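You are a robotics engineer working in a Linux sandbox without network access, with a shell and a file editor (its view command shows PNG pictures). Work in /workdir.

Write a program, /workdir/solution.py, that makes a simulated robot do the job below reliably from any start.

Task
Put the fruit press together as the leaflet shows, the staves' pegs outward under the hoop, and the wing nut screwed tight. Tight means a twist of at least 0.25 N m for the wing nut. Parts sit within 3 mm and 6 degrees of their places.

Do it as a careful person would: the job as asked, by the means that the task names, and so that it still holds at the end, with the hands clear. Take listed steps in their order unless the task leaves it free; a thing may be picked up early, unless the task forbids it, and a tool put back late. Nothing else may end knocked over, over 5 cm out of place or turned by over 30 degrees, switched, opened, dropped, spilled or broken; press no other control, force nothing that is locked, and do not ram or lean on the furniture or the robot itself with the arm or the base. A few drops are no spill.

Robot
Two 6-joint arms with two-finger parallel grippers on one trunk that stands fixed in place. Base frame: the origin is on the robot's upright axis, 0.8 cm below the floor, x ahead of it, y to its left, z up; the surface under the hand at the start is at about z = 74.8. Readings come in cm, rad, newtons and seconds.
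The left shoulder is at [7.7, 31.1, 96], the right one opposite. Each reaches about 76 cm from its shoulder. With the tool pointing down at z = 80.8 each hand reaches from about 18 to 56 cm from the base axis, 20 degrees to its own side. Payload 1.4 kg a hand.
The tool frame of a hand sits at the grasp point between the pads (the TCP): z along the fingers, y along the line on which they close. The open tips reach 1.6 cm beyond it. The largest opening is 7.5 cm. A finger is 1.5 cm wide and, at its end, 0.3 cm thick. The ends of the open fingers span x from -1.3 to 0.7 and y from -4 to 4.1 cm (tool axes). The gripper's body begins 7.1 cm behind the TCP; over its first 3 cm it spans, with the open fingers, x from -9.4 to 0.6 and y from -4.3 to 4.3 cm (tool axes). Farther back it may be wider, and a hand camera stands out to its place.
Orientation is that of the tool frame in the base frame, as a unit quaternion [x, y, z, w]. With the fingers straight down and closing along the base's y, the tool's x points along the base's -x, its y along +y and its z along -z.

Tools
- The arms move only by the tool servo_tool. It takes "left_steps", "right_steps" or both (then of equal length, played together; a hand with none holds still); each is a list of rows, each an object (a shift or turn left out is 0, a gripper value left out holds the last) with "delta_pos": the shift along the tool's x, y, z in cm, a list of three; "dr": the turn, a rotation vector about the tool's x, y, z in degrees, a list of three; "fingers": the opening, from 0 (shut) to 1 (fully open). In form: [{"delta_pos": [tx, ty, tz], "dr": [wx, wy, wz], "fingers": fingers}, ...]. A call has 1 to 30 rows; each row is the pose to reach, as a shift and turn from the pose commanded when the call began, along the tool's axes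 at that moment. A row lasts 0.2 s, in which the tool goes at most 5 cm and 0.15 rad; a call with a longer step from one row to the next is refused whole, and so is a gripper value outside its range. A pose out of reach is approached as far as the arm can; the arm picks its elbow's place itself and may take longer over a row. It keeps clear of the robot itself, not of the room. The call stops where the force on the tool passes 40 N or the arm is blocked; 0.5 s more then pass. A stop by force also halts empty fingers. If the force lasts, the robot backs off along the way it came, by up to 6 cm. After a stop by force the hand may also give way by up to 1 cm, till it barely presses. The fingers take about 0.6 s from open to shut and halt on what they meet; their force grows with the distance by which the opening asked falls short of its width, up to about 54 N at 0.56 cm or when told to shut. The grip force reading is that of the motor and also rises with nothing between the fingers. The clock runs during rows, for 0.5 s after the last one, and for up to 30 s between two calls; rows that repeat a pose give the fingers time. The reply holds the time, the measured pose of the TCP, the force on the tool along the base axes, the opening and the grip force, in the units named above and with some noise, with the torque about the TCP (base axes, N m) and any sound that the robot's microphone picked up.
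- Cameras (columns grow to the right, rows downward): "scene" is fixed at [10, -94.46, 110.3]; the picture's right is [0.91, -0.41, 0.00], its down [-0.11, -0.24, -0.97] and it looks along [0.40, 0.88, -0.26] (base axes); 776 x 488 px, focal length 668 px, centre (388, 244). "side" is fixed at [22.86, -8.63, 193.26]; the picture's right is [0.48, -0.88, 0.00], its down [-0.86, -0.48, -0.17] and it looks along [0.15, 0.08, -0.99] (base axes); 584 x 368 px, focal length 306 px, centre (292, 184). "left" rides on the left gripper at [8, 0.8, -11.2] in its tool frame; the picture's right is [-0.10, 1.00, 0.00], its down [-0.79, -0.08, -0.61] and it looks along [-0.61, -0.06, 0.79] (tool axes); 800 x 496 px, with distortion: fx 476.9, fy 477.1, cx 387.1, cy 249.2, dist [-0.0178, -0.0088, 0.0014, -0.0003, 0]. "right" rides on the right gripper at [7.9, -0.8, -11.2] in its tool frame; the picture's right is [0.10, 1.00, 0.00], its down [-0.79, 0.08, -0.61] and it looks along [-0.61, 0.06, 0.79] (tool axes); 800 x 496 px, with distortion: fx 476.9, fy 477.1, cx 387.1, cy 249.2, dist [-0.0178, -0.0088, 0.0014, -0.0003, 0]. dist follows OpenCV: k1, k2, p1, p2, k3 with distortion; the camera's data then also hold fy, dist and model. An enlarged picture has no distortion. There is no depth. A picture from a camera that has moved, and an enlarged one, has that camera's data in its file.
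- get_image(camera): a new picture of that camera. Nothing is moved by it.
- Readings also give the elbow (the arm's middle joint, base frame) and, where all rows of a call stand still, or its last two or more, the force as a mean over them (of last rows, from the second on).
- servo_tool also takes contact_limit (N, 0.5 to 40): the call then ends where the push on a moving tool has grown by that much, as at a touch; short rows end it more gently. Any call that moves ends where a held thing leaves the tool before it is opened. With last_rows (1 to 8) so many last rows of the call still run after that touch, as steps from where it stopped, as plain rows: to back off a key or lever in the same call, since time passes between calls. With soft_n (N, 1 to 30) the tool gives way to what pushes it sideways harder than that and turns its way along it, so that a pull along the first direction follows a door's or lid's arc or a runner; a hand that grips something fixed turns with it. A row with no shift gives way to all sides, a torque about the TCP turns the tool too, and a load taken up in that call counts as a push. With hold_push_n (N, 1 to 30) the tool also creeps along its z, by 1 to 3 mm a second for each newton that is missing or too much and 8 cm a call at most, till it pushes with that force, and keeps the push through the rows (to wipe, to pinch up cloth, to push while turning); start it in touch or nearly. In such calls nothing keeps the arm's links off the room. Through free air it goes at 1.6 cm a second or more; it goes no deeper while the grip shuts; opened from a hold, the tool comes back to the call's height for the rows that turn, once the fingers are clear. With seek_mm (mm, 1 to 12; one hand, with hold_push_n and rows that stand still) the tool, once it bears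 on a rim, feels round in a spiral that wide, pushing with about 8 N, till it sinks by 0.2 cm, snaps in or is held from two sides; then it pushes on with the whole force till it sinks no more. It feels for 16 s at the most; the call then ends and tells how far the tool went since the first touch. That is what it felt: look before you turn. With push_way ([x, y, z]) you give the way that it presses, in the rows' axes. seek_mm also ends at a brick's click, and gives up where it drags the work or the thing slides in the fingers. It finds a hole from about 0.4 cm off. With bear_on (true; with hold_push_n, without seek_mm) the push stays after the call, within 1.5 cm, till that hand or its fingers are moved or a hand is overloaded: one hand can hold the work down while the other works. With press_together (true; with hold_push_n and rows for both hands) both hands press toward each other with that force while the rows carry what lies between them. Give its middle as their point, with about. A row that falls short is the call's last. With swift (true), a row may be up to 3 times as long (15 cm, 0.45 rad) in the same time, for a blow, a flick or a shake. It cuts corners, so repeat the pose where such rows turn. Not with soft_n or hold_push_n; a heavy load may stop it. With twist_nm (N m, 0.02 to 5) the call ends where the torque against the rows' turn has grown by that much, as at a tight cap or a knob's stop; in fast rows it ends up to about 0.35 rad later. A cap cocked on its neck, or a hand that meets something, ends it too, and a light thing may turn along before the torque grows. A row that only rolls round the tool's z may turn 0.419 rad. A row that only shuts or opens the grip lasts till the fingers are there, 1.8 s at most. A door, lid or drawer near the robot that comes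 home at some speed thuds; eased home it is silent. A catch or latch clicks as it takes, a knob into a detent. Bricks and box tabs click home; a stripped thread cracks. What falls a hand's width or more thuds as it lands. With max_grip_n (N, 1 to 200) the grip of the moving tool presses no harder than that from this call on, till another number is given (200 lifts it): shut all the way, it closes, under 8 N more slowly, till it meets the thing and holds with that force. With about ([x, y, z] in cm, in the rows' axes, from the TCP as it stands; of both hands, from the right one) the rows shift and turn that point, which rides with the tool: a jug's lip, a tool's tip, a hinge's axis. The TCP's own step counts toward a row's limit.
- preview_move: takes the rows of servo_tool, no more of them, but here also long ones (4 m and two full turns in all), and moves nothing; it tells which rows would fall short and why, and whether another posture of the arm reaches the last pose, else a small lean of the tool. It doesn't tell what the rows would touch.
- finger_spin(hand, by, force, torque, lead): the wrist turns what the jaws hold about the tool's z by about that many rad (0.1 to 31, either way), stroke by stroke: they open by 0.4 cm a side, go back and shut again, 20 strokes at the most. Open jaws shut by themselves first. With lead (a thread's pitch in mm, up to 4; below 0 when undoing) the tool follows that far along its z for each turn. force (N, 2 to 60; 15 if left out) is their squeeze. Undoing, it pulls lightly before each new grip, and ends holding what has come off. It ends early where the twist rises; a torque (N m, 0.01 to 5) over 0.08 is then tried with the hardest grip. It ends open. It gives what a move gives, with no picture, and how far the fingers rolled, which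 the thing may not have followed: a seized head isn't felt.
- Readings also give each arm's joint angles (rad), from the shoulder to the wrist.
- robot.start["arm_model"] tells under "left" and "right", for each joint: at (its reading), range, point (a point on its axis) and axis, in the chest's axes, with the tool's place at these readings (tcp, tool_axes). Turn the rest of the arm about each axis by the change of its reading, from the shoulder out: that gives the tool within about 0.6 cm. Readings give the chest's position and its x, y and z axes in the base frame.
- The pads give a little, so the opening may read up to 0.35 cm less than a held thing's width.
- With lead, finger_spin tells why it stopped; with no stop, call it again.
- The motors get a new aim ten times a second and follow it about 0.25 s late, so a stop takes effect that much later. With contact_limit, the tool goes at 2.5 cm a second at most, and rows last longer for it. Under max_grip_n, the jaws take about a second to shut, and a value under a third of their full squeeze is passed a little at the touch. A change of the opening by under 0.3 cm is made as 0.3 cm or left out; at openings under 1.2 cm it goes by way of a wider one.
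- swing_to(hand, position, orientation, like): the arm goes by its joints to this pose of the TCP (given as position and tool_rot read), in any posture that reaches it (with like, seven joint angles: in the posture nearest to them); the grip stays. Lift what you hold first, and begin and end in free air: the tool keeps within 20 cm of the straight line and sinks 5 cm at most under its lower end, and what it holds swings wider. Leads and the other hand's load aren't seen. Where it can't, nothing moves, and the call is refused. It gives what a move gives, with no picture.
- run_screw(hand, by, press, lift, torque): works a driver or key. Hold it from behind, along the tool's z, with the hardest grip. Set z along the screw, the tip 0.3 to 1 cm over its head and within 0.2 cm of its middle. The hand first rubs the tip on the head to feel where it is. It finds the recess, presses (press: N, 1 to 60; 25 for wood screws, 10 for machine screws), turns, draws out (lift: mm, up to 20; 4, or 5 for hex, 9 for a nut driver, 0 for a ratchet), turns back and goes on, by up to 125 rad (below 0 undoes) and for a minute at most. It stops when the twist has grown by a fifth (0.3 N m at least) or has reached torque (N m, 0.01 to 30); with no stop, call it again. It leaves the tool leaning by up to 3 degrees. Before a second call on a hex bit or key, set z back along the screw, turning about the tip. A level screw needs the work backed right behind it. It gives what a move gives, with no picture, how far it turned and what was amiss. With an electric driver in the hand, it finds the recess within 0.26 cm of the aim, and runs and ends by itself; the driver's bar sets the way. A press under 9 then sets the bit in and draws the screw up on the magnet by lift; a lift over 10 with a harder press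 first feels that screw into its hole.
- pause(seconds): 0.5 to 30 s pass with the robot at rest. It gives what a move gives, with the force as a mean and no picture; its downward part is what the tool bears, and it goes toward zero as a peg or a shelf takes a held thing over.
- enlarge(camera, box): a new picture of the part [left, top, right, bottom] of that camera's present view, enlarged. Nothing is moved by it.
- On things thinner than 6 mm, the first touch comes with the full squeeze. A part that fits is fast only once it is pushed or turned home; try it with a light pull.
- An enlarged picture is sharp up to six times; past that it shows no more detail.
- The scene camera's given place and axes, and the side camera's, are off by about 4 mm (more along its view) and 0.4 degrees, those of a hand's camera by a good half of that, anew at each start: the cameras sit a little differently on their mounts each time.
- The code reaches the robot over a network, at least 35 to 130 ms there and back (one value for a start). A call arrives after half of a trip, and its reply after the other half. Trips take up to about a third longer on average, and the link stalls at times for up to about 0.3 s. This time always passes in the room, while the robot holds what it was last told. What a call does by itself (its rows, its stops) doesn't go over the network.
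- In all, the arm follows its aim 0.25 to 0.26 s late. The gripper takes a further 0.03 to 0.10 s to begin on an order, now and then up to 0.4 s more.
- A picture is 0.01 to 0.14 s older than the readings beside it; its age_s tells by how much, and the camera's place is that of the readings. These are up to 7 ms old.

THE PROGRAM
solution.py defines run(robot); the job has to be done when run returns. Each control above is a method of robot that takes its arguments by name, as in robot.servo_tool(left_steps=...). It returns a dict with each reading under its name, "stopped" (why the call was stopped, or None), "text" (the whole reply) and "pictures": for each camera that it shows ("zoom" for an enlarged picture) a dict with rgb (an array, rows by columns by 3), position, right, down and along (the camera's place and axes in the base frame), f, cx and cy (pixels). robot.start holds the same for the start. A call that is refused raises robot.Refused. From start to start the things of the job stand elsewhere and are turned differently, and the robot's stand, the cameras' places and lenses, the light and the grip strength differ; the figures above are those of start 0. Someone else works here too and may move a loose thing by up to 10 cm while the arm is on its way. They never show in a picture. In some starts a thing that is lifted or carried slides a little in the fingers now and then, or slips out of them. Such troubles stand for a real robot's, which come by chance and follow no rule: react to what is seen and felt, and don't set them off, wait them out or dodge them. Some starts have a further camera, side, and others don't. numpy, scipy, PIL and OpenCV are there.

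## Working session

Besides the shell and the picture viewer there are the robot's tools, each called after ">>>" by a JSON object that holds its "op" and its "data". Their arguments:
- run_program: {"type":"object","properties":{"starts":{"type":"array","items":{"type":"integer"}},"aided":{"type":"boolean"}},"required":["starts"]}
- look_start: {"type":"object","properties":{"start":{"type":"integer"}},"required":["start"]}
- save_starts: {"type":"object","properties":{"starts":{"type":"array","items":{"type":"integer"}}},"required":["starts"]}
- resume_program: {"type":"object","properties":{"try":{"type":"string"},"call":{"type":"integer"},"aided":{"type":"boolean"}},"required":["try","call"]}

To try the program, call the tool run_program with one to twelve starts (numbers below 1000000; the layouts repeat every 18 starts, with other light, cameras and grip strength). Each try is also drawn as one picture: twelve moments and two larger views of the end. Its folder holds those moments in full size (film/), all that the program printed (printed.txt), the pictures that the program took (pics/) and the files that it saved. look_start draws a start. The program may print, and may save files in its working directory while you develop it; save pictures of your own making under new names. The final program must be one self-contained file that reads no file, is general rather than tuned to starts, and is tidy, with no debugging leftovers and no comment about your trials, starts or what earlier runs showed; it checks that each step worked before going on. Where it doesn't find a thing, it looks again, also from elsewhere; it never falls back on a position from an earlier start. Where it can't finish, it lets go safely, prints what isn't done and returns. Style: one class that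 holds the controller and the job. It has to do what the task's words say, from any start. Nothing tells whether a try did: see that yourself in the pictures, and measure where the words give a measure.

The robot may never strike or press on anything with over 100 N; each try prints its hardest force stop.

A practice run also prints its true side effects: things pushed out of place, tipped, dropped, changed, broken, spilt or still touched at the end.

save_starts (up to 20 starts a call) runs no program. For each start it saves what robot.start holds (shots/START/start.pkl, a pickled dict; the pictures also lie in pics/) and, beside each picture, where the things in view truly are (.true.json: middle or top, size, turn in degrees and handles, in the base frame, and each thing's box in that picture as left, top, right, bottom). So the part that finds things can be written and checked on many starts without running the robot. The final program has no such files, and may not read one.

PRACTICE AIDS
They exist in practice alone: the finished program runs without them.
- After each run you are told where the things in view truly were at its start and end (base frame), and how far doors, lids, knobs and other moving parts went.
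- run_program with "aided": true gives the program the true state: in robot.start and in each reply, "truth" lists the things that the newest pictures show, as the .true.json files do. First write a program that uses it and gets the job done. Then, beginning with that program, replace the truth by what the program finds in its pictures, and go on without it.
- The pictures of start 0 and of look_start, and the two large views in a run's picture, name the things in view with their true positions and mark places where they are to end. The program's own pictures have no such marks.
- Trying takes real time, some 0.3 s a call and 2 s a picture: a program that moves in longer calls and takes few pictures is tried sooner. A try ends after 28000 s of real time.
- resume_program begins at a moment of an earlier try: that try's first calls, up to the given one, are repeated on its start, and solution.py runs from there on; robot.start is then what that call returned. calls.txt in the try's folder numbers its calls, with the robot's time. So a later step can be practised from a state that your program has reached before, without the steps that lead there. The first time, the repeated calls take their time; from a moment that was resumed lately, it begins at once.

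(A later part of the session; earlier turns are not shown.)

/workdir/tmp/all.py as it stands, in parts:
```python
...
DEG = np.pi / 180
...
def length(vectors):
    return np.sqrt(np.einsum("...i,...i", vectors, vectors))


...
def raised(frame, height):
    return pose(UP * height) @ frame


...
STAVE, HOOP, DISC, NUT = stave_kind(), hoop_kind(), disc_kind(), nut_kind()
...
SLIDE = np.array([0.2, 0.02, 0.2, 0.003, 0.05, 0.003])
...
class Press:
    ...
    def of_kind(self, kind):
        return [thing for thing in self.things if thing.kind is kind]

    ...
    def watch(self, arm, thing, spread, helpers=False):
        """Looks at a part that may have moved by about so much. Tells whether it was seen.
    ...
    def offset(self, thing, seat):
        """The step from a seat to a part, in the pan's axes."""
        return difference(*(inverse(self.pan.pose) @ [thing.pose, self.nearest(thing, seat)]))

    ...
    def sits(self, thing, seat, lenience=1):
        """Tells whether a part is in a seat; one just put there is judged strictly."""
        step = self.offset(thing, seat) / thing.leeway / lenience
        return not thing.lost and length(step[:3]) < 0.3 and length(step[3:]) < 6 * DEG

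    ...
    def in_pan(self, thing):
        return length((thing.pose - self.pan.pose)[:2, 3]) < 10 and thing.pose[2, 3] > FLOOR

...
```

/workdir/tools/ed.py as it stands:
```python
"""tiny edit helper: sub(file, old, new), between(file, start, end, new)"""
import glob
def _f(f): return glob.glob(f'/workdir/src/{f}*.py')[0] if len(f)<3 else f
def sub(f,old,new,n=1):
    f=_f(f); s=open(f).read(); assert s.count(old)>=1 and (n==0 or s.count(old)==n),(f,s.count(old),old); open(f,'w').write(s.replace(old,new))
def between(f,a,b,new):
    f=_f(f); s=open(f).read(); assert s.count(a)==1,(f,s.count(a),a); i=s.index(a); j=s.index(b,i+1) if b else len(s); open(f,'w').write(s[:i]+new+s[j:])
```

```bash
cd /workdir; ls; wc -l src/*; cat src/j_hands.py
```

```text
build
exp
lg
old
pics
py
res
runs
shots
solution.py
src
start0
tmp
tools
virt_all
virt_rand
   116 src/a_head.py
    95 src/b_mesh.py
   168 src/c_parts.py
   372 src/d_vision.py
   350 src/e_arm.py
   224 src/f_state.py
   216 src/g_motion.py
   274 src/h_find.py
   110 src/i_plan.py
   377 src/j_hands.py
   353 src/k_job.py
     3 src/z_run.py
  2658 total
    # ------------------------------------------------------------ handling

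    def opening(self, arm, thing, grip, gap):
        return self.openings(arm, thing, over(thing.pose), grip[None], gap,
                             self.scenery(thing, *self.arms))[0][0]

    def settle(self, arm, tool, point, tolerance, tries=5):
        """Corrects the arm until a point (tool axes) is where it would be with this tool pose."""
        for _ in range(tries):
            miss = apply(arm.pose, point) - apply(tool, point)
            self.note("   settle", miss.round(2), round(apart(arm.pose, tool)[1] / DEG, 1), level=2)  # DEV
            if length(miss * (1, 1, 0.6)) < tolerance and apart(arm.pose, tool)[1] < 0.03:
                return True
            if not self.follow(arm, self.line(arm, tool), pace=0.5):
                break
        return False

    def watch(self, arm, thing, spread, helpers=False):
        """Looks at a part that may have moved by about so much. Tells whether it was seen.

        With the other cameras as helpers, it also notices parts in the pan that have been knocked.
        """
        about = PAD if thing is arm.load else None
        self.loosen(thing, spread, about)
        riders = [part for part in self.laden(PAN).riders if helpers and part is not thing]
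        for part in riders:
            if part.kind is STAVE and thing.kind is HOOP:
                self.loosen(part, LEAN, apply(part.local, -4.5 * UP))
        names = [self.other(arm).name, "scene"] * helpers
        views = [self.picture(arm.name)]
        views += filter(None, [self.close_up(name, thing.pose[:3, 3], 24) for name in names])
        found, weights = np.zeros((2, len(riders) + 1))
        for view in views:
            self.observe(view, thing)
            for k, fit in enumerate(part.fit for part in riders + [thing]):
                if fit:
                    found[k] += fit.weight * fit.support
                    weights[k] += fit.weight
        *supports, support = found / (weights + 1e-3)
        self.note("  watch", thing.kind.name, round(support, 2), round(weights[-1], 2), level=2)  # DEV
        if support < SURE:
            support = max(support, self.refit(thing, views, 4 * np.array(spread), about, support))
        if support < FOUND:
            return False
        for part, support, weight in zip(riders, supports, weights):
            if support < FOUND and weight > 0.35:
                part.lost = self.refit(part, views, KNOCK, None, SURE) < 0.35
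        if thing.kind is STAVE and thing is not arm.load:
            self.check_peg(thing, views)
        return True

    def refit(self, thing, views, spread, about, support):
        """Tries whether a thing fits better if it stands a bit otherwise. Gives that support."""
        shifts = np.diag(spread) if about is None else lever(thing.local[:3, 3] - about) * spread
        shifts = thing.slopes[:, thing.slot] @ shifts
        self.prepare(views, thing)
        best = try_around(thing.kind, thing.pose, views, shifts)
        self.note("  refit", thing.kind.name, round(support, 2), round(best.support, 2), (difference(best.pose, thing.pose) * [1, 1, 1, 57, 57, 57]).round(1), level=1)  # DEV
        if best.support > max(FOUND, support + 0.05):
            self.attach(thing, thing.parent, best.pose, 0.25 * spread)
            for view in views:
                self.observe(view, thing)
        return best.support

    def close_on(self, carry, **options):
        """Shuts the jaws about a part. Gives the tool's aim, or None if it didn't get there."""
        arm, thing = carry.arm, carry.thing
        thing.local, thing.fumbled = thing.local @ carry.twin, thing.fumbled + 1
        self.refresh()
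        hover = self.postures(arm, drawn_back(thing.pose @ carry.grip, HOVER))
        if not self.draw_near(arm, hover, min(carry.gap + 1, FULL_GAP)):
            return None
        expected = thing.pose
        if not self.watch(arm, thing, SHIFT) and thing.fumbled < 3:
            thing.lost = True
            return None
        if np.dot(apart(thing.pose, expected), (1, 1.5)) > 1.7:
            return None
        tool = thing.pose @ carry.grip
        self.follow(arm, self.line(arm, drawn_back(tool, 3.2), tool), pace=0.3,
                    gap=self.opening(arm, thing, carry.grip, carry.gap))
        self.settle(arm, tool, PAD, 0.15, 3)
        self.set_gap(arm, 0, **options)
        self.note("  gripped", arm.gap, carry.gap, self.reply[arm.name + "_grasp_force"], level=2)  # DEV
        return tool

    def take(self, carry):
        """Takes hold of a part. Tells whether the hand has it."""
        arm, thing, tool = carry.arm, carry.thing, self.close_on(carry)
        if tool is None:
            return False
        if abs(arm.gap + 0.1 - carry.gap) > 0.4:
            self.set_gap(arm, carry.gap + 1.5)
            self.follow(arm, self.line(arm, drawn_back(tool, HOVER)), pace=0.4)
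            self.note("MISSED", thing.kind.name, level=0)  # DEV
            thing.lost = thing.fumbled > 1 or not self.watch(arm, thing, SHIFT + DROP)
            return False
        slip = difference(inverse(tool) @ arm.pose, np.eye(4)) * (1, 0, 1, 0, 1, 0)
        held = arm.pose @ inverse(carry.grip @ nudged(np.eye(4), slip))
        self.attach(thing, arm, held, np.zeros(6))
        self.loosen(thing, [0.15, 0.08, 0.15, 0.015, 0.03, 0.02], PAD)
        arm.load, thing.fumbled = thing, 0
        return True

    def holding(self, arm, carry):
        """Tells whether the part is still in the jaws; if not, it has to be looked for."""
        if arm.load and arm.gap < carry.gap - 0.55:
            self.note("SLIPPED", arm.load.kind.name, arm.load.pose[:3, 3].round(1), level=0)  # DEV
            self.attach(arm.load, None, arm.load.pose, np.ones(6))
            arm.load.lost, arm.load = True, None
        return arm.load is not None

    def bring(self, arm, frames, **options):
        """Moves the held part through poses."""
        return self.follow(arm, self.line(arm, *(frames @ inverse(arm.load.local))), **options)

    def release(self, carry, parent):
        """Lets go, draws back and looks how the part stands."""
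        arm, thing = carry.arm, carry.thing
        self.relax(arm)
        opening = self.opening(arm, thing, inverse(thing.local), carry.gap)
        self.attach(thing, parent, thing.pose, DROP / 2)
        arm.load = None
        self.set_gap(arm, opening)
        self.follow(arm, self.line(arm, drawn_back(arm.pose, HOVER)), pace=0.35)
        for part in self.things:
            if part.parent is parent is self.pan:
                self.loosen(part, DROP / (20 if thing.kind is NUT else 5))
                part.leeway = min(part.leeway + 0.07, 1.05)
        thing.lost = not self.watch(arm, thing, DROP, parent is not None)

    def fetch(self, carry):
        """Picks a part up and brings it over its site. Tells whether it is there, in the hand."""
        arm, thing = carry.arm, carry.thing
        if not self.take(carry):
            return False
        before = thing.local  # DEV
        self.follow(arm, self.line(arm, raised(arm.pose, self.lift_for(thing))), pace=0.4, rest=0)
        arrived = False
        for _ in range(4):
            if not self.holding(arm, carry):
                return False
            self.watch(arm, thing, SLIDE)
            self.note("  in hand", (difference(thing.local, before) * [1, 1, 1, 57, 57, 57]).round(2))  # DEV
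            if arrived:
                break
            arrived = self.approach(arm, self.postures(arm, carry.site[0] @ inverse(thing.local)))
        if self.pan.unseen:
            self.watch(arm, thing, SLIDE / 2, helpers=True)
        if self.pan.unseen > 1:
            self.find_lost()
        elif arrived:
            return True
        self.put_aside(arm)
        return False

    def lift_for(self, thing):
        """How far a part has to rise before it is free to travel."""
        x, y, z = (inverse(self.pan.pose) @ thing.pose)[:3, 3]
        return max(HOVER, SPINDLE_TOP + 3.5 - z) if np.hypot(x, y) < 1 else HOVER

    def in_the_way(self, thing, moves):
        """The things that a thing would come close to if it slid through these moves."""
        def close(other):
            points = moved(inverse(moves @ thing.pose)[:, None] @ other.pose, other.kind.outline)
            return distance_to(thing.kind.blocks, points).min() < (1.5 if other.kind.mass else 0.5)

        return [other for other in self.known()
                if other is not thing and other.parent is None and close(other)]

    def can_slide(self, thing, moves):
        """Tells whether a part on the table has a free way and stays well on the table."""
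        inside_edge = self.table[cell_of((moves[-1] @ thing.pose)[:3, 3])[:2]]
        return inside_edge > 6 and not self.in_the_way(thing, moves[1:])

    def finger_path(self, arm, thing, push):
        """The postures that lead the shut fingers' tip along a push, or None."""
        away = unit((thing.pose[:3, 3] - self.foot(arm)) * (1, 1, 0))
        tips = [push.tips[0] + 5 * UP - 2 * away, *push.tips, push.tips[-1] + 5 * UP - 2 * away]
        hands = [turn(heading(away) + swerve) @ turn(np.pi - slant, Y) @ raised(turn(roll), -1.5)
                 for swerve in (-0.3, 0, 0.3) for slant in np.arange(0, 1.3, 0.1)
                 for roll in circle(12)]
        paths = self.postures(arm, np.array([[pose(tip) @ hand for tip in tips] for hand in hands]))
        options, others = [], self.scenery(thing, *self.arms)
        for path in paths[slack(arm.chain, paths).min(1) > 0.04]:
            before, after = (self.clearance(arm, path, 0, [altered(thing, pose=frame)])
                             for frame in (thing.pose, push.moves[-1] @ thing.pose))
            if min(before[:2].min(), self.clearance(arm, path, 0, others).min()) > 0.4:
                height = (self.tools(arm, path[2]) @ HAND_CORNERS[2:].T)[2].min()
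                options.append((before[2] + after[-3] + 0.05 * height, path))
        return max(options, key=lambda option: option[0])[1] if options else None

    def poke(self, arm, thing, push, path):
        """Does a push along a path of postures. Tells whether the part was there for it."""
        expected = thing.pose
        if not self.draw_near(arm, path[0], 1.5):
            return False
        thing.lost = not self.watch(arm, thing, SHIFT, thing.parent is self.pan)
        if thing.lost or apart(thing.pose, expected)[0] > 0.5:
            return False
        self.set_gap(arm, 0.1)
        for part, force in ((path[1:3], 0), (path[2:-2], 1), (path[-2:], 0)):
            arm.force = force * push.force
            done = self.follow(arm, part, pace=0.2, free=False, contact_limit=22)
            self.note("  poked", (arm.pose - self.tools(arm, part[-1]))[:3, 3].round(2), self.reply[arm.name + "_contact_force"])  # DEV
            if not done or apart(arm.pose, self.tools(arm, part[-1]))[0] > 2:
                arm.force = np.zeros(3)
                self.follow(arm, self.line(arm, raised(arm.pose, HOVER)), pace=0.3, free=False)
                break
        return True

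    def tow(self, thing):
        """Pinches the near end of a part that no proper grip reaches, and draws it nearer."""
        arm = self.nearer_arm(thing.pose)
        toward = unit((self.foot(arm) - thing.pose[:3, 3]) * (1, 1, 0))
        stand_in = altered(thing, kind=altered(thing.kind, grips=end_grips(thing, toward),
                                               twins=thing.kind.twins[:1]))
        for distance, swerve in itertools.product((11, 7, 4), (0, -0.4, 0.4, -0.8, 0.8)):
            moves = sliding(distance * rot(swerve * UP) @ toward)
            carry = self.plan(stand_in, [moves[1::2] @ thing.pose], [], thing)
            if np.isfinite(carry.cost) and self.can_slide(thing, moves):
                break
        else:
            return False
        self.note("tow", thing.kind.name, round(carry.cost, 1), carry.text, level=0)  # DEV
        arm = carry.arm
        if self.close_on(altered(carry, thing=thing), max_grip_n=18) is not None:
            path = self.line(arm, raised(moves[-1] @ arm.pose, 0.1))
            self.follow(arm, path, pace=0.25, free=False)
            self.attach(thing, None, moves[-1] @ thing.pose, SHIFT)
            self.set_gap(arm, FULL_GAP, max_grip_n=200)
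            self.follow(arm, self.line(arm, raised(arm.pose, HOVER)), pace=0.35)
            self.step_back(arm, thing)
        return True

    def step_back(self, arm, thing):
        """Leaves a part that has been pushed about, so that it can be looked for."""
        self.go_to_best(arm, *self.viewpoints(arm, thing.pose[:3, 3], (33, 39)), gap=FULL_GAP)
        thing.lost = True

    def nudge(self, thing):
        """Pushes a part that no hand can grip, so that it comes to lie better."""
        arm, expected = self.nearer_arm(thing.pose), thing.pose
        away = unit((expected[:3, 3] - self.foot(arm)) * (1, 1, 0))
        pushes = [*pulls(thing, -away)]
        if not (among(thing.kind, (DISC, PLATE)) and upright(thing)):
            pushes += swivels(thing)

        def awkwardness(push):
            frame = pose(2 * away) @ push.moves[-1] @ expected
            sites = np.array([over(frame @ twin) for twin in thing.kind.twins])
            return (min(self.reach_costs(arm, sites, thing.kind.grips).min(), 9)
                    + 0.15 * abs(length(frame[:3, 3] - self.foot(arm)) - 41)
                    + 0.6 * length(push.force) + max(thing.fumbled - 3, 0) * self.chance.random())

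        thing.fumbled += 1
        for push in sorted(pushes, key=awkwardness):
            path = self.finger_path(arm, thing, push) if self.can_slide(thing, push.moves) else None
            if path is not None:
                break
        else:
            raise Stuck(f"no hand can get the {thing.kind.name} to its place")
        self.note("nudge", thing.kind.name, difference(push.moves[-1] @ expected, expected).round(1), path[2].round(2), level=0)  # DEV
        if self.poke(arm, thing, push, path):
            self.attach(thing, None, push.moves[-1] @ thing.pose, SHIFT)
            self.step_back(arm, thing)

    def put_down(self, carry):
        arm, goal = carry.arm, carry.site[-1]
        self.bring(arm, np.array([raised(goal, 0.8)]), pace=0.35, rest=0)
        self.bring(arm, np.array([raised(goal, -0.3)]), pace=0.15, free=False)
        self.release(carry, None)

    def put_aside(self, arm):
        """Puts what a hand holds on a free spot of the table, at worst as it hangs in the jaws."""
        thing = arm.load
        self.note("PUT ASIDE", thing.kind.name, level=0)  # DEV
        grips = SimpleNamespace(tools=inverse(thing.local)[None], costs=np.zeros(1))
        lowest = max(apply(thing.local, thing.kind.outline)[:, 2].max(), 2)
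        obstacles = self.scenery(thing, *self.arms)
        for rests in (None, [raised(FLIPS[0] @ thing.local, lowest)]):
            sites = np.reshape(self.free_sites(thing, rests=rests), (-1, 3, 4, 4))
            costs = self.reach_costs(arm, sites, grips)[:, 0]
            for site in sites[np.argsort(costs)[:np.isfinite(costs).sum()]]:
                room = self.openings(arm, thing, site, grips.tools, arm.gap, obstacles)[1]
                if room > 0 and self.approach(arm, self.postures(arm, site[0] @ grips.tools[0])):
                    thing.fumbled += 1
                    self.put_down(
                        SimpleNamespace(arm=arm, thing=thing, site=site, gap=arm.gap + 0.1))
                    return
        raise Stuck(f"there is no free way for the {thing.kind.name}")

    def nearest(self, thing, seat):
        """The pose of a part in a seat, the way round in which it now is."""
        frames = self.pan.pose @ seat.local @ thing.kind.twins
        return frames[apart(frames, thing.pose)[1].argmin()]

    def offset(self, thing, seat):
        """The step from a seat to a part, in the pan's axes."""
        return difference(*(inverse(self.pan.pose) @ [thing.pose, self.nearest(thing, seat)]))

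    def press_home(self, arm, seat):
        """Pushes the held part down from the mouth of its seat. Tells how far it is short."""
        for push in (0, 3, 6):
            arm.force = -push * UP
            self.bring(arm, raised(self.nearest(arm.load, seat), -0.35)[None], pace=0.2, free=False)
            self.note("  down", push, (self.offset(arm.load, seat) * [1, 1, 1, 57, 57, 57]).round(2), self.reply[arm.name + "_contact_force"])  # DEV
            short = self.offset(arm.load, seat)[2]
            if short < 0.2:
                break
        arm.force = np.zeros(3)
        return short

    def worst_lean(self):
        """The largest angle by which a stave leans."""
        return max(length((stave.pose - self.pan.pose)[:3, 2]) for stave in self.of_kind(STAVE))

    def centre(self, arm, seat):
        """Sets a held part straight in the middle of a loose seat.

        The hoop is eased off the pegs for a moment if it pins a stave aslant.
        """
        part = arm.load
        for _ in range(4):
            self.watch(arm, part, SLIDE / 2, helpers=True)
            self.note("  centre", (self.offset(part, seat) * [1, 1, 1, 57, 57, 57]).round(2), self.reply[arm.name + "_contact_force"])  # DEV
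            step = difference(self.nearest(part, seat), part.pose)
            beyond = 0.3 * step[:3] * (1, 1, 0) * (part.kind is HOOP)
            tool = pose(beyond) @ self.nearest(part, seat) @ inverse(part.local)
            if length(step[:2]) < 0.11 and abs(step[5]) < 2 * DEG:
                if part.kind is not HOOP or self.worst_lean() < 1.6 * DEG:
                    break
                self.note("  centre lift", round(self.worst_lean() / DEG, 1), level=0)  # DEV
                self.bring(arm, raised(part.pose, 0.4)[None], pace=0.3)
            self.settle(arm, tool, PAD, 0.08, 3)
            self.loosen(arm.play, 2 * PLAY)

    def straighten(self, part, seat):
        """Grips a part that is a little off in its seat and centres it. Tells if a hand can."""
        carry = self.plan(part, [over(self.nearest(part, seat))], [])
        if np.isfinite(carry.cost) and self.take(carry):
            self.centre(carry.arm, seat)
            self.release(carry, self.pan)
        return np.isfinite(carry.cost)

    def insert(self, carry, seat):
        """Lowers the held part into its seat, anew where it lands on a rim. Tells if it is in."""
        arm, thing = carry.arm, carry.thing
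        aim = seat.berth

        def at(height):
            return self.pan.pose @ pose(aim + height * UP) @ seat.local

        site = self.site_of(seat, self.pan.pose)
        self.bring(arm, np.array([site[1], at(seat.depth + 0.6)]), pace=0.3)
        for attempt in range(10):
            if not self.holding(arm, carry):
                return False
            self.watch(arm, thing, SLIDE / 2, helpers=True)
            if attempt:
                self.bring(arm, np.array([at(seat.depth + 0.9)]), pace=0.3)
            tip = apply(thing.local, -UP * thing.kind.rests[0][2, 3])
            self.settle(arm, at(seat.depth + 0.4) @ inverse(thing.local), tip, 0.08, 4)
            hover = self.offset(thing, seat)  # DEV
            self.bring(arm, np.array([at(seat.depth - 0.9)]), pace=0.12, free=False)
            miss = self.offset(thing, seat)[:3]
            self.note("  try", attempt, "aim", aim[:2].round(2), "hover", hover[:3].round(2), "->", (self.offset(thing, seat) * [1, 1, 1, 57, 57, 57]).round(2), self.reply[arm.name + "_contact_force"])  # DEV
            if miss[2] < seat.depth - 0.4 and self.press_home(arm, seat) < seat.drop:
                if among(seat.kind, (BLOCK, HOOP)):
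                    self.centre(arm, seat)
                return True
            aim = (0.4 * (aim - miss) + 0.015 * attempt * self.chance.normal(size=3)) * (1, 1, 0)
            aim += seat.berth
        self.bring(arm, site[1::-1], pace=0.3)
        if self.holding(arm, carry):
            self.put_aside(arm)
        return False
```

```bash
cd /workdir; cat src/k_job.py src/z_run.py
```

```text
    # ------------------------------------------------------------ the steps

    def sits(self, thing, seat, lenience=1):
        """Tells whether a part is in a seat; one just put there is judged strictly."""
        step = self.offset(thing, seat) / thing.leeway / lenience
        return not thing.lost and length(step[:3]) < 0.3 and length(step[3:]) < 6 * DEG

    def unseated(self, seats, lenience=1):
        return [part for part in self.of_kind(seats[0].kind)
                if not any(self.sits(part, seat, lenience) for seat in seats)]

    def in_pan(self, thing):
        return length((thing.pose - self.pan.pose)[:2, 3]) < 10 and thing.pose[2, 3] > FLOOR

    def site_of(self, seat, pan):
        lowest = seat.local[2, 3] - seat.kind.rests[0][2, 3]
        height = seat.depth if any(seat.entry) else SPINDLE_TOP - lowest + 0.4
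        site = over(pan @ seat.local, seat.entry, height + 1.2)
        if seat.kind is NUT:
            site[0] = site[0] @ turn(-FIRST_STROKE)
        return site

    def deliver(self, parts, goals):
        """Does the next carry of one of some parts. Gives it, if the part now hangs over a goal."""
        if self.find_lost():
            return None
        carry = self.best_carry(parts, goals)
        if not carry:
            self.free_up(parts[self.chance.integers(len(parts))], goals)
        elif self.fetch(carry):
            if carry.goal is not None:
                return carry
            self.put_down(carry)
        return None

    def clear_away(self, thing, frames):
        """Does the next carry that gets a part well away from some places."""
        zones = [SimpleNamespace(pose=frame, kind=altered(PAN, blocks=[column(15, both(20))]))
                 for frame in frames]
        carry = self.deliver([thing], self.free_sites(thing, zones) or self.free_sites(thing))
        if carry:
            self.put_down(carry)

    def stand_up(self, thing):
        """Sets a fallen part down aslant, so that it tips upright. Tells whether a hand can."""
        if upright(thing) or not thing.kind.leanings:
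            return False
        carry = self.best_carry([thing], self.free_sites(thing, rests=thing.kind.leanings))
        if carry and self.fetch(carry):
            self.put_down(carry)
            thing.lost = True
        return bool(carry)

    def free_up(self, thing, goals):
        """For a part that can't be taken as it stands: clears a neighbour away, or moves it."""
        if thing.kind is PLATE and self.hemmed_in(self.pan.pose):
            self.draw_pan_near()
            return
        if self.stand_up(thing):
            return
        for other in self.known():
            near = apart(other.pose, np.array([thing.pose, self.pan.pose]))[0].min() < 25
            if near and other is not thing and other.kind.mass and other.parent is None:
                other.lost = True
                helps = self.best_carry([thing], goals)
                other.lost = False
                if helps and self.best_carry([other], self.free_sites(other)):
                    self.clear_away(other, [thing.pose, self.pan.pose])
                    return
        far = length(thing.pose[:3, 3] - self.foot(self.nearer_arm(thing.pose))) > 46
        if not (far and self.tow(thing)):
            self.nudge(thing)

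    def mend_hoop(self):
        """Rights a hoop that is askew, above the pegs or on a leaning stave. Tells if so."""
        hoop, seat = self.of_kind(HOOP)[0], HOOP_SEATS[0]
        *aside, height, _, _, twist = self.offset(hoop, seat)
        if length(aside) > 1.2 or not -0.5 < height < 2.1 or hoop.mended > 8:
            return False
        if self.unseated(STAVE_SEATS, 3):
            return False
        if max(length(aside), 3 * abs(twist), 5 * self.worst_lean()) > 0.17 + 0.01 * hoop.mended:
            self.straighten(hoop, seat)
        elif height > 0.1 + 0.02 * hoop.mended or not self.sits(hoop, seat):
            self.press_down(hoop)
        else:
            return False
        self.note("mended hoop", np.round([*aside, height], 2), (self.offset(hoop, seat) * [1, 1, 1, 57, 57, 57]).round(2), round(self.worst_lean() / DEG, 1), level=0)  # DEV
        hoop.mended += 1
        return True

    def mend_block(self):
        """Turns the drilled block back if it has been knocked round on the spindle. Tells if so."""
        part, seat = self.of_kind(DRILLED)[0], DRILLED_SEATS[0]
        if self.sits(part, seat) or length(self.offset(part, seat)[:5]) > 0.3 or part.mended > 4:
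            return False
        self.note("mend block", (self.offset(part, seat) * [1, 1, 1, 57, 57, 57]).round(2), level=0)  # DEV
        part.mended += 1
        return self.straighten(part, seat)

    def press_down(self, hoop):
        """Presses on the hoop's higher lug with a fingertip."""
        push = pressing(hoop)
        for arm in sorted(self.arms, key=lambda arm: length(push.tips[0] - self.foot(arm))):
            path = self.finger_path(arm, hoop, push)
            if path is not None and self.poke(arm, hoop, push, path):
                self.set_gap(arm, FULL_GAP)
                hoop.lost = not self.watch(arm, hoop, DROP, helpers=True)
                return

    def install(self, seats):
        """Does the next carry that gets the parts of a kind into their seats."""
        parts, loose = self.of_kind(seats[0].kind), self.unseated(seats)
        free = [seat for seat in seats if not any(self.sits(part, seat) for part in parts)]
        carry = self.deliver([*filter(self.in_pan, loose)] or loose,
                             [self.site_of(seat, self.pan.pose) for seat in free])
        if carry and self.insert(carry, free[carry.goal]):
            self.release(carry, self.pan)
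            carry.thing.mended = 0
            self.note("  LEFT", carry.thing.kind.name, (self.offset(carry.thing, free[carry.goal]) * [1, 1, 1, 57, 57, 57]).round(2))  # DEV

    def build_up(self):
        """Does the leaflet's steps in order. If one comes undone, the later parts go out again."""
        tries = np.zeros(len(LEAFLET_STEPS))
        while True:
            self.find_lost()
            if self.mend_block() or self.mend_hoop():
                continue
            step = next((k for k, seats in enumerate(LEAFLET_STEPS) if self.unseated(seats)), None)
            if step is None:
                return
            kinds = [seats[0].kind for seats in LEAFLET_STEPS[step:]]
            if not tries[step]: self.keep("before " + kinds[0].name)  # DEV
            tries[step] += 1
            if tries[step] > 15 + 5 * len(self.of_kind(kinds[0])):
                raise Stuck(f"a {kinds[0].name} won't go into its place")
            later = [part for kind in kinds[1:] for part in self.of_kind(kind) if self.in_pan(part)]
            if later:
                self.note("UNDO", later[-1].kind.name, "for", kinds[0].name, level=0)  # DEV
                self.clear_away(later[-1], [self.pan.pose])
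            else:
                self.install(LEAFLET_STEPS[step])

    # ------------------------------------------------------------ the pan

    def seat_costs(self, seat, pans, earlier):
        """For some poses of the pan, how awkward it is to fill a seat after the earlier ones."""
        kind, grips, site = seat.kind, seat.kind.grips, self.site_of(seat, np.eye(4))
        near = pose(self.foot(self.arms[0]) + 27 * X)
        obstacles = [altered(other, pose=near @ other.local) for other in earlier]
        obstacles.append(altered(self.pan, pose=near))
        homes, best = [self.nearer_arm(part.pose) for part in self.of_kind(kind)], 25
        for twin in kind.twins:
            steep = ((site[-1] @ twin @ grips.tools)[:, 2, 2] < -0.8) & (grips.costs < 1)
            crowd = self.crowding(self.arms[0], seat, near @ site @ twin, steep, obstacles)
            usable = altered(grips, costs=np.where(steep, crowd, np.inf))
            for arm in self.arms:
                detour = CARRY_COST * np.mean([home is not arm for home in homes])
                costs = self.reach_costs(arm, pans[:, None] @ site @ twin, usable)
                best = np.minimum(best, costs.min(1) + detour)
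        return best

    def hemmed_in(self, pan):
        """Tells whether the spindle and the trunk keep both hands from a half plate's seat."""
        def has_way(arm, seat):
            site, obstacles = self.site_of(seat, pan), [altered(self.pan, pose=pan), self.trunk]
            handy = self.reach_costs(arm, site[None], PLATE.grips)[0] < 5
            return np.isfinite(self.crowding(arm, seat, site, handy, obstacles)[handy]).any()

        return not all(any(has_way(arm, seat) for arm in self.arms) for seat in LEAFLET_STEPS[0])

    def best_shift(self):
        """By how much the pan should slide so that the arms reach all its seats well."""
        steps = np.arange(-16, 17, 2)
        shifts = np.array([(x, y, 0) for x in steps[steps < 5] for y in steps], float)
        on_table = self.table[cell_of(self.pan.pose[:3, 3] + shifts)[:2]] > 11
        shifts = shifts[on_table | ~shifts.any(1)]
        pans = np.array([pose(shift + 0.5 * X) @ self.pan.pose for shift in shifts])
        costs, earlier = 6 * shifts.any(1) + 0.5 * length(shifts), []
        hands = [raised(seat.local, HOVER) @ FLIPS[0] @ pose(-PAD) for seat in NUT_SEATS]
        hands = pans[:, None] @ hands
        turns = [(slack(arm.chain, self.postures(arm, hands)) > 0.05).sum(1) for arm in self.arms]
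        costs += 10 * np.maximum(7 - np.max(turns, 0), 0)
        for seats in LEAFLET_STEPS[:-1]:
            costs += sum(self.seat_costs(seat, pans, earlier) for seat in seats)
            earlier = earlier + seats
        for k, shift in enumerate(shifts):
            if shift.any():
                costs[k] += sum(CARRY_COST if thing.kind.mass else np.inf
                                for thing in self.in_the_way(self.pan, sliding(shift)))
        for k in np.argsort(costs)[:25]:
            costs[k] += 25 * any(self.hemmed_in(pose(shifts[k] - nearer * X) @ self.pan.pose)
                                 for nearer in (0, 0.4 + shifts[k].any()))
        self.note("pan", self.pan.pose[:2, 3].round(), "shift", shifts[costs.argmin()], costs.min().round(), costs[~shifts.any(1)].round(), level=0)  # DEV
        return shifts[costs.argmin()]

    def drag(self, carry, place):
        """Slides the pan, held by its spindle, to a place; the hand bears some of its weight."""
        arm, pan, pull = carry.arm, self.pan, 9
        first = arm.pose
        goal = first[:3, 3] + (place - pan.pose[:3, 3]) * (1, 1, 0)
        for _ in range(20):
            way = (goal - arm.pose[:3, 3]) * (1, 1, 0)
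            if length(way) < 0.8:
                break
            aim = goal - unit(way) * max(length(way) - 2, 0)
            arm.force = pull * unit(way) + 7 * UP
            if not self.follow(arm, self.line(arm, pose(aim, first[:3, :3])), pace=0.4, free=False):
                break
            self.note("  drag", round(pull, 1), (arm.pose[:3, 3] - aim).round(1), round(apart(arm.pose, first)[1] / DEG), self.reply[arm.name + "_contact_force"], arm.gap)  # DEV
            pull = np.clip(pull + 1.5 * (aim - arm.pose[:3, 3]) @ unit(way), 0, 28)
        arm.force = np.zeros(3)
        self.relax(arm)
        self.attach(pan, None, pose(pan.pose[:3, 3] * (1, 1, 0)) @ turn(heading(pan.pose[:, 0])),
                    [0.6, 0.6, 0.03, 0.002, 0.002, 0.1])
        arm.load = None
        self.set_gap(arm, 4)
        self.follow(arm, self.line(arm, raised(arm.pose, HOVER)), pace=0.4)
        views = []
        for view in self.circle_round(arm, apply(pan.pose, UP * 4), 3):
            self.find_pan(view)
            views.append(view)
        self.check_spout(views)
        self.review(views)

    def draw_pan_near(self):
        """Where the pan is too far off for the work, clears a way and draws it nearer."""
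        pan, shift = self.pan, None
        for _ in range(25):
            if self.find_lost() or shift is None:
                shift = self.best_shift()
            if not shift.any():
                return
            way = np.array([pose(part * shift) @ pan.pose for part in (1 / 3, 2 / 3, 1)])
            blocking = [thing for thing in self.in_the_way(pan, sliding(shift)) if thing.kind.mass]
            carry = self.plan(pan, [way], [])
            if not blocking and np.isinf(carry.cost):
                blocking = sorted(self.things[3:], key=lambda thing: apart(thing.pose, way[-1])[0])
            if blocking:
                self.clear_away(blocking[0], way)
            elif self.take(carry):
                self.note("drag", carry.text, level=0)  # DEV
                self.drag(carry, pan.pose[:3, 3] + shift + 0.5 * unit(shift))
                shift = None
        raise Stuck("the pan can't be drawn within reach")

    # ------------------------------------------------------------ the wing nut

    def on_spindle(self, nut, angles=(0,), rise=0.0):
        """The nut's poses set straight on the spindle, screwed on by angles and then raised."""
        local = inverse(self.pan.pose) @ nut.pose
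        return np.array([self.pan.pose @ turn(heading(local[:, 0]) - angle)
                         @ pose(UP * (local[2, 3] - PITCH * angle / (2 * np.pi) + rise))
                         for angle in angles])

    def stroke(self, arm, angle, pace):
        """Screws the held nut on, with a light push. Tells whether it ran freely."""
        frames = self.on_spindle(arm.load, np.linspace(0, angle, 14)[1:], -0.2)
        done = self.bring(arm, frames, pace=pace, free=False, twist_nm=0.38)
        self.note("  stroke", round(angle, 2), (difference(inverse(self.pan.pose) @ arm.load.pose, np.eye(4)) * [1, 1, 1, 57, 57, 57]).round(2), "J6 %.2f" % arm.joints[5], self.reply[arm.name + "_contact_force"], self.reply[arm.name + "_moment"], arm.gap)  # DEV
        return done and self.reply[arm.name + "_moment"][2] < 0.3

    def next_stroke(self, nut):
        """The grip from above with which the nut can be turned farthest."""
        angles, options = np.linspace(0, 3.5, 36), []
        from_above = np.flatnonzero(NUT.grips.tools[:, 2, 2] < -0.99)
        for arm, k in itertools.product(self.arms, from_above):
            grip = NUT.grips.tools[k]
            tools = np.array([self.on_spindle(nut, angles, rise) for rise in (0, HOVER)]) @ grip
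            free = slack(arm.chain, self.postures(arm, tools)).min(0) > 0.04
            angle = min(angles[1] * np.cumprod(free).sum() - 0.3, np.pi)
            options.append(SimpleNamespace(
                arm=arm, thing=nut, twin=np.eye(4), grip=grip, gap=NUT.grips.gaps[k], angle=angle,
                cost=3 * NUT.grips.costs[k] + 0.02 * apart(arm.pose, nut.pose)[0] - angle))
        return min(options, key=lambda option: option.cost)

    def tighten(self, arm):
        """Twists the held nut on in small steps. Tells whether it has taken the full twist."""
        axis, first = pose(arm.load.local[:3, 3]), arm.pose
        for _ in range(25):
            tool = forward(arm.chain, arm.command) @ axis @ turn(0.02) @ inverse(axis)
            command = backward(arm.chain, tool)
            at_end = apart(arm.pose, first)[1] > 0.2 or slack(arm.chain, command[None]) < 0.01
            if at_end or not self.play(arm, np.tile(command, (3, 1))):
                break
            self.note("  tighten", arm.joints[5].round(3), (arm.command - arm.joints)[5].round(3), self.reply[arm.name + "_contact_force"], self.reply[arm.name + "_moment"], arm.gap)  # DEV
            if self.reply[arm.name + "_moment"][2] > NUT_TWIST:
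                return True
        return False

    def screw_nut(self):
        """Sets the nut on the spindle, runs it down by half turns and tightens it."""
        nut, pan, twists, tight = self.of_kind(NUT)[0], self.pan, 0, False
        for _ in range(60):
            self.find_lost()
            x, y, height = (inverse(pan.pose) @ nut.pose)[:3, 3]
            self.note("nut", (difference(inverse(pan.pose) @ nut.pose, np.eye(4)) * [1, 1, 1, 57, 57, 57]).round(2), tight, level=int(not tight))  # DEV
            if tight and np.hypot(x, y) < 0.5 and height < NUT_HOME + 0.2:
                return
            twists, tight = twists + tight, False
            if twists > 3:
                break
            if np.hypot(x, y) > 0.5 or height > NUT_SEATS[0].local[2, 3] + 0.4:
                carry = self.deliver([nut], [self.site_of(seat, pan.pose) for seat in NUT_SEATS])
                if not carry or not self.insert(carry, NUT_SEATS[carry.goal]):
                    continue
                self.stroke(carry.arm, FIRST_STROKE, 0.5)
            else:
                carry = self.next_stroke(nut)
                if not self.take(carry):
                    nut.lost = False
                    continue
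                if not self.stroke(carry.arm, carry.angle, 1 if height > NUT_HOME + 0.2 else 0.35):
                    tight = self.tighten(carry.arm)
            self.loosen(pan, SHIFT / 5)
            self.release(carry, pan)
        raise Stuck("the wing nut isn't screwed home")

    # ------------------------------------------------------------ the whole job

    def let_go(self):
        """Puts down what the hands hold and takes them out of the way."""
        for arm in sorted(self.arms, key=lambda arm: not arm.load):
            try:
                if arm.load:
                    self.put_aside(arm)
                self.park(arm)
            except (Stuck, self.robot.Refused) as trouble:
                print(f"The {arm.name} hand isn't clear: {trouble}")

    def work(self):
        """Does the job. Where it gets stuck, it looks afresh for the parts and goes on."""
        stages = [self.survey, self.draw_pan_near, self.build_up, self.screw_nut]
        for _ in range(3):
            try:
                while stages:
                    stages[0]()
                    self.keep("after " + stages[0].__name__)  # DEV
                    del stages[0]
            except (Stuck, self.robot.Refused) as trouble:
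                self.keep("stuck")  # DEV
                print(f"Held up: {trouble}.")
            self.let_go()
            undone = [parts for parts in map(self.unseated, LEAFLET_STEPS) if parts]
            if not stages or any(arm.load for arm in self.arms):
                break
            for part in (undone + [self.of_kind(NUT)])[0]:
                part.lost = True
        names = [parts[0].kind.name for parts in undone] + [NUT.name] * bool(stages)
        print(f"Not done: {', '.join(names)}." if names else "The press is put together and tight.")
        self.keep("end")  # DEV


def run(robot):
    Press(robot).work()
```

```bash
cd /workdir; cat > tmp/e.py <<'EOF'
from ed import *
sub('j', '''        part = arm.load
        for _ in range(4):
            self.watch(arm, part, SLIDE / 2, helpers=True)''', '''        part = arm.load
        for lift in (0.6, 0.7, 0.8, 0.9):
            self.watch(arm, part, SLIDE / 2, helpers=True)''')
sub('j', 'raised(part.pose, 0.4)[None]', 'raised(part.pose, lift)[None]')
sub('k', '''        if self.sits(part, seat) or length(self.offset(part, seat)[:5]) > 0.3 or part.mended > 4:
            return False
''', '''        step, covered = self.offset(part, seat), self.in_pan(self.of_kind(DISC)[0])
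        straight = self.sits(part, seat) and (covered or abs(step[5]) < 4 * DEG)
        if straight or length(step[:5]) > 0.3 or part.mended > 4:
            return False
''')
EOF
./py tmp/e.py; cat exp/r4.py; cat tmp/until.txt; cat res; grep -n -i "refus" runs/072_start311/log.txt | head; sed -n 605,618p runs/072_start311/calls.txt | cut -c1-150
```

```text
def resumed(P):
    P.survey=lambda:None; P.draw_pan_near=lambda:delattr(P,'draw_pan_near')
    stop=open('/workdir/tmp/until.txt').read().strip(); keep=P.keep
    def k(name,*a):
        keep(name,*a)
        if name=='before '+stop: raise TimeoutError('until')
    P.keep=k
    try: P.work()
    except TimeoutError as e: print('reached',e)
    print('lean',round(P.worst_lean()/DEG,1),'mended',P.of_kind(HOOP)[0].mended)
disc
#!/bin/bash
# res folder n [exp]  |  res  (normal)
if [ -z "$1" ]; then : > /workdir/tmp/resume.txt; /workdir/build; else echo "RESUME $1 $2" > /workdir/tmp/resume.txt; /workdir/build ${3:-exp/r1.py}; fi
605 938.7 s servo_tool
606 940.5 s servo_tool
607 941.6 s servo_tool
608 942.8 s servo_tool
609 945.0 s servo_tool
610 945.0 s get_image
611 945.1 s enlarge
612 945.1 s enlarge
613 949.6 s servo_tool
614 949.7 s get_image
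615 952.6 s servo_tool
616 954.0 s servo_tool
617 955.3 s servo_tool
618 957.3 s servo_tool
```

```bash
cd /workdir; ./res 072_start311 612 exp/r4.py; ls runs/072_start311/st
```

```text
2746 lines
1052.pkl
1054.pkl
172.pkl
244.pkl
331.pkl
356.pkl
612.pkl
800.pkl
846.pkl
89.pkl
```

>>> {"op": "resume_program", "data": {"try": "072_start311", "call": 612}}

```text
start 311: the program ran to its end; ended at 981 s after 28 calls; force stops 0; side effects: none; picture: runs/073_start311/film.png
truly, at the start (base frame, cm): press pan middle [47.2, -8.0, 80.9], turned -82.0 degrees; oak stave middle [29.2, 40.3, 78.4], turned -7.0 degrees; oak stave middle [30.3, 0.0, 78.4], turned -64.0 degrees; oak stave middle [28.2, 6.2, 78.4], turned -90.0 degrees; oak stave middle [23.3, 30.6, 78.4], turned 121.0 degrees; oak stave middle [51.8, 35.3, 78.4], turned 21.0 degrees; oak stave middle [24.3, 13.4, 78.4], turned 151.0 degrees; oak stave middle [53.8, 5.8, 78.4], turned 21.0 degrees; oak stave middle [31.4, -16.6, 78.4], turned -81.0 degrees; steel hoop middle [53.5, 20.4, 74.2], turned -95.0 degrees; half plate middle [37.5, -28.7, 75.2], turned 64.0 degrees; beech block middle [48.9, -37.5, 75.4], turned -25.0 degrees; half plate middle [33.9, -42.0, 75.2], turned 73.0 degrees; beech block middle [42.7, -53.7, 75.4], turned 27.0 degrees; drilled block middle [53.6, -24.2, 75.2], turned -6.0 degrees; iron disc middle [64.0, -25.9, 74.0], turned -103.0 degrees
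truly, at the end (base frame, cm): press pan middle [36.2, -7.6, 80.9], turned -67.0 degrees; oak stave middle [34.9, -1.3, 81.4], turned -157.0 degrees; oak stave middle [31.6, -9.5, 81.4], turned -66.0 degrees; oak stave middle [39.7, -1.3, 81.4], turned 158.0 degrees; oak stave middle [31.5, -4.8, 81.4], turned -112.0 degrees; oak stave middle [35.0, -12.9, 81.4], turned -22.0 degrees; oak stave middle [43.2, -9.5, 81.4], turned 68.0 degrees; oak stave middle [39.9, -12.9, 81.4], turned 23.0 degrees; oak stave middle [43.2, -4.7, 81.4], turned 113.0 degrees; steel hoop middle [37.4, -7.1, 84.4], turned -67.0 degrees; half plate middle [35.0, -8.1, 78.2], turned 113.0 degrees; beech block middle [36.5, -5.4, 79.8], turned -67.0 degrees; half plate middle [39.7, -6.2, 78.2], turned -67.0 degrees; beech block middle [38.1, -8.9, 79.8], turned 113.0 degrees; drilled block middle [37.2, -7.1, 83.6], turned 113.0 degrees; iron disc middle [64.0, -25.9, 74.0], turned -103.0 degrees
resumed [array([0.01, 0.01, 0.03]), array([-0.01,  0.  , -0.02])]
reached until
lean 0.4 mended 0
[980|640|12] END real 722 cpu 4
```

```bash
cd /workdir; cut -c1-170 runs/073_start311/log.txt | grep -v settle | head -40; ./res 067_start287 618 exp/r4.py
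```

```text
[945|612|0] CHECKPOINT after <lambda> 612
[945|612|0] CHECKPOINT after <lambda> 612
[945|612|0] CHECKPOINT before hoop 612
[945|612|0] plan hoop 9.1 [('l', [53.0, 20.0], 20, 1.4), ('l', [37.0, -7.0], 20, 1.4)]
[945|612|0]    route 0 0.0 2.09 [1.7 3.9]
[949|613|0]    follow left [  2. -12.  13.  -8.  -1.   3.] [ -6.  21. -18. -16. -16. -11.] [-0.01 -0.14  0.25]
[949|614|0]    fits [('pan', 0.68, 0.1)]
[949|614|1]   watch hoop 0.58 0.54
[949|614|1]   refit hoop 0.58 0.48 [-0.  -0.1  0.2 -0.2  0.2  0. ]
[952|615|1]    follow left [ 2. -1. -5.  5.  0. -0.] [ -4.  22.  16. -15. -16.  -9.] [ 0.07 -0.11  0.19]
[953|616|1]    follow left [ 0. -1. -1.  0.  0.  1.] [ -7.  22.  17. -16. -15. -12.] [ 0.04 -0.01  0.06]
[955|617|1]   gripped 1.35 1.4 50.4
[957|618|1]    follow left [-1.  7.  9. -1. -2. -3.] [ -7. -30. -19.  14.   4. -12.] [-0.33 -0.01 -0.54]
[957|619|1]    fits [('pan', 0.55, 0.05), ('dis', 0.24, 0.24)]
[957|619|2]   watch hoop 0.63 0.38
[957|619|2]   in hand [ 0.11 -0.01 -0.02 -0.09  0.4   0.16]
[957|619|2]    route 0 0.0 3.63 [4.2 3.6]
[961|620|2]    follow left [ 9. -3.  8. -2.  2.  2.] [  7.  22.  17. -16.  16.  14.] [-0.36 -0.1  -0.11]
[961|621|2]    fits [('pan', 0.61, 0.16)]
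[961|621|3]   watch hoop 0.67 0.39
[961|621|3]   in hand [ 0.16 -0.01 -0.07 -0.05  0.58  0.16]
[963|622|3]    follow left [ 7.  1. -6.  9.  3.  3.] [  5.  23.  15. -16.  16.  13.] [-0.2  -0.13  0.08]
[963|625|3]    fits [('pan', 0.6, 0.17)]
[963|625|4]    fits [('pan', 0.71, 0.1)]
[963|625|5]    fits [('pan', 0.63, 0.13)]
[963|625|6]   watch hoop 0.71 1.59
[966|626|6]    follow left [ 1.  1. -0.  4.  1.  0.] [ -7.  12.  17. -17. -16. -12.] [-0.08  0.04 -0.03]
[967|627|6]    follow left [ 0. -1.  2.  1. -1. -0.] [ -7.   0.  17. -18. -16. -12.] [-0.07  0.04 -0.01]
[968|628|6]    follow left [ 0.  0.  0.  2. -0.  1.] [ -7.  19. -13. -19.  -6.  -6.] [-0.05  0.02 -0.02]
[971|629|6]    follow left [ 1. -9. -0.  4.  2.  1.] [ -2.  22.  16. -19.   2.  -9.] [-0.03 -0.03  0.35]
[971|629|6]   try 0 aim [0. 0.] hover [-0.05 -0.04  3.26] -> [ 0.01 -0.04  2.39  0.19 -0.26  0.  ] [-0.9, 0.3, 2.3]
[973|630|6]    follow left [  1. -28.  -3.   5.  -9.   1.] [ -7.  22.  16. -19. -16. -12.] [ 0.04 -0.3   1.14]
[973|630|6]   down 0 [ 0.31 -0.11  1.02  0.1  -1.47 -0.16] [-2.2, 0.9, 5.1]
[975|631|6]    follow left [-2. -9.  0.  4.  3. -1.] [ -7.  22.  16. -19.  15. -12.] [0.1  0.09 0.34]
[975|631|6]   down 3 [-0.04  0.15  0.02  0.27 -0.22  0.13] [-2.0, -0.4, 6.2]
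[975|634|6]    fits [('pan', 0.63, 0.18)]
[975|634|7]    fits [('pan', 0.67, 0.15)]
[975|634|8]    fits [('pan', 0.71, 0.22)]
[975|634|9]   watch hoop 0.69 1.05
[975|634|9]   centre [-0.    0.01  0.07  0.19 -0.43  0.02] [-2.0, -0.4, 6.2]
2746 lines
```

>>> {"op": "resume_program", "data": {"try": "067_start287", "call": 618}}

```text
start 287: the program ran to its end; ended at 1090 s after 46 calls; force stops 0; side effects: none; picture: runs/074_start287/film.png
truly, at the start (base frame, cm): press pan middle [49.0, 15.9, 81.9], turned -85.0 degrees; oak stave middle [30.9, 55.5, 79.4], turned -123.0 degrees; oak stave middle [38.8, 59.1, 79.4], turned -147.0 degrees; oak stave middle [29.3, 35.2, 79.4], turned 137.0 degrees; oak stave middle [26.8, 41.7, 79.4], turned -39.0 degrees; oak stave middle [50.5, 36.0, 79.4], turned 158.0 degrees; oak stave middle [48.0, 53.0, 79.4], turned -77.0 degrees; oak stave middle [49.9, 45.6, 79.4], turned -45.0 degrees; oak stave middle [30.4, 16.2, 79.4], turned 3.0 degrees; steel hoop middle [63.8, 47.3, 75.2], turned 113.0 degrees; half plate middle [50.7, -15.9, 76.3], turned 81.0 degrees; beech block middle [44.0, -0.3, 76.4], turned -175.0 degrees; half plate middle [40.6, -19.4, 76.3], turned 95.0 degrees; beech block middle [55.5, 0.6, 76.4], turned -107.0 degrees; drilled block middle [66.7, -9.3, 76.2], turned 99.0 degrees; iron disc middle [74.5, -30.8, 75.0], turned -167.0 degrees
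truly, at the end (base frame, cm): press pan middle [39.1, 16.4, 81.9], turned -65.0 degrees; oak stave middle [34.6, 14.3, 82.4], turned -65.0 degrees; oak stave middle [37.7, 22.6, 82.4], turned -156.0 degrees; oak stave middle [42.6, 22.8, 82.4], turned 159.0 degrees; oak stave middle [38.1, 11.0, 82.4], turned -21.0 degrees; oak stave middle [46.1, 19.5, 82.4], turned 115.0 degrees; oak stave middle [34.4, 19.1, 82.4], turned -110.0 degrees; oak stave middle [42.9, 11.2, 82.4], turned 24.0 degrees; oak stave middle [46.2, 14.7, 82.4], turned 69.0 degrees; steel hoop middle [40.3, 16.9, 85.4], turned -65.0 degrees; half plate middle [38.0, 16.0, 79.2], turned 114.0 degrees; beech block middle [41.2, 15.2, 80.8], turned -65.0 degrees; half plate middle [42.6, 17.9, 79.2], turned -65.0 degrees; beech block middle [39.5, 18.6, 80.8], turned -66.0 degrees; drilled block middle [40.3, 16.9, 84.6], turned 115.0 degrees; iron disc middle [74.5, -30.8, 75.0], turned -167.0 degrees
resumed [array([ 0.  , -0.04,  0.01]), array([ 0.03,  0.01, -0.02])]
[1000|618|0] nudge hoop [-5.6  1.6  0.  -0.   0.  -1.3] [-0.11  1.23  0.89  0.56  1.49 -1.62]
[1035|627|1] LOOK FOR hoop [58. 49.  0.] 0
reached until
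lean 0.6 mended 0
[1089|664|22] END real 86 cpu 12
```

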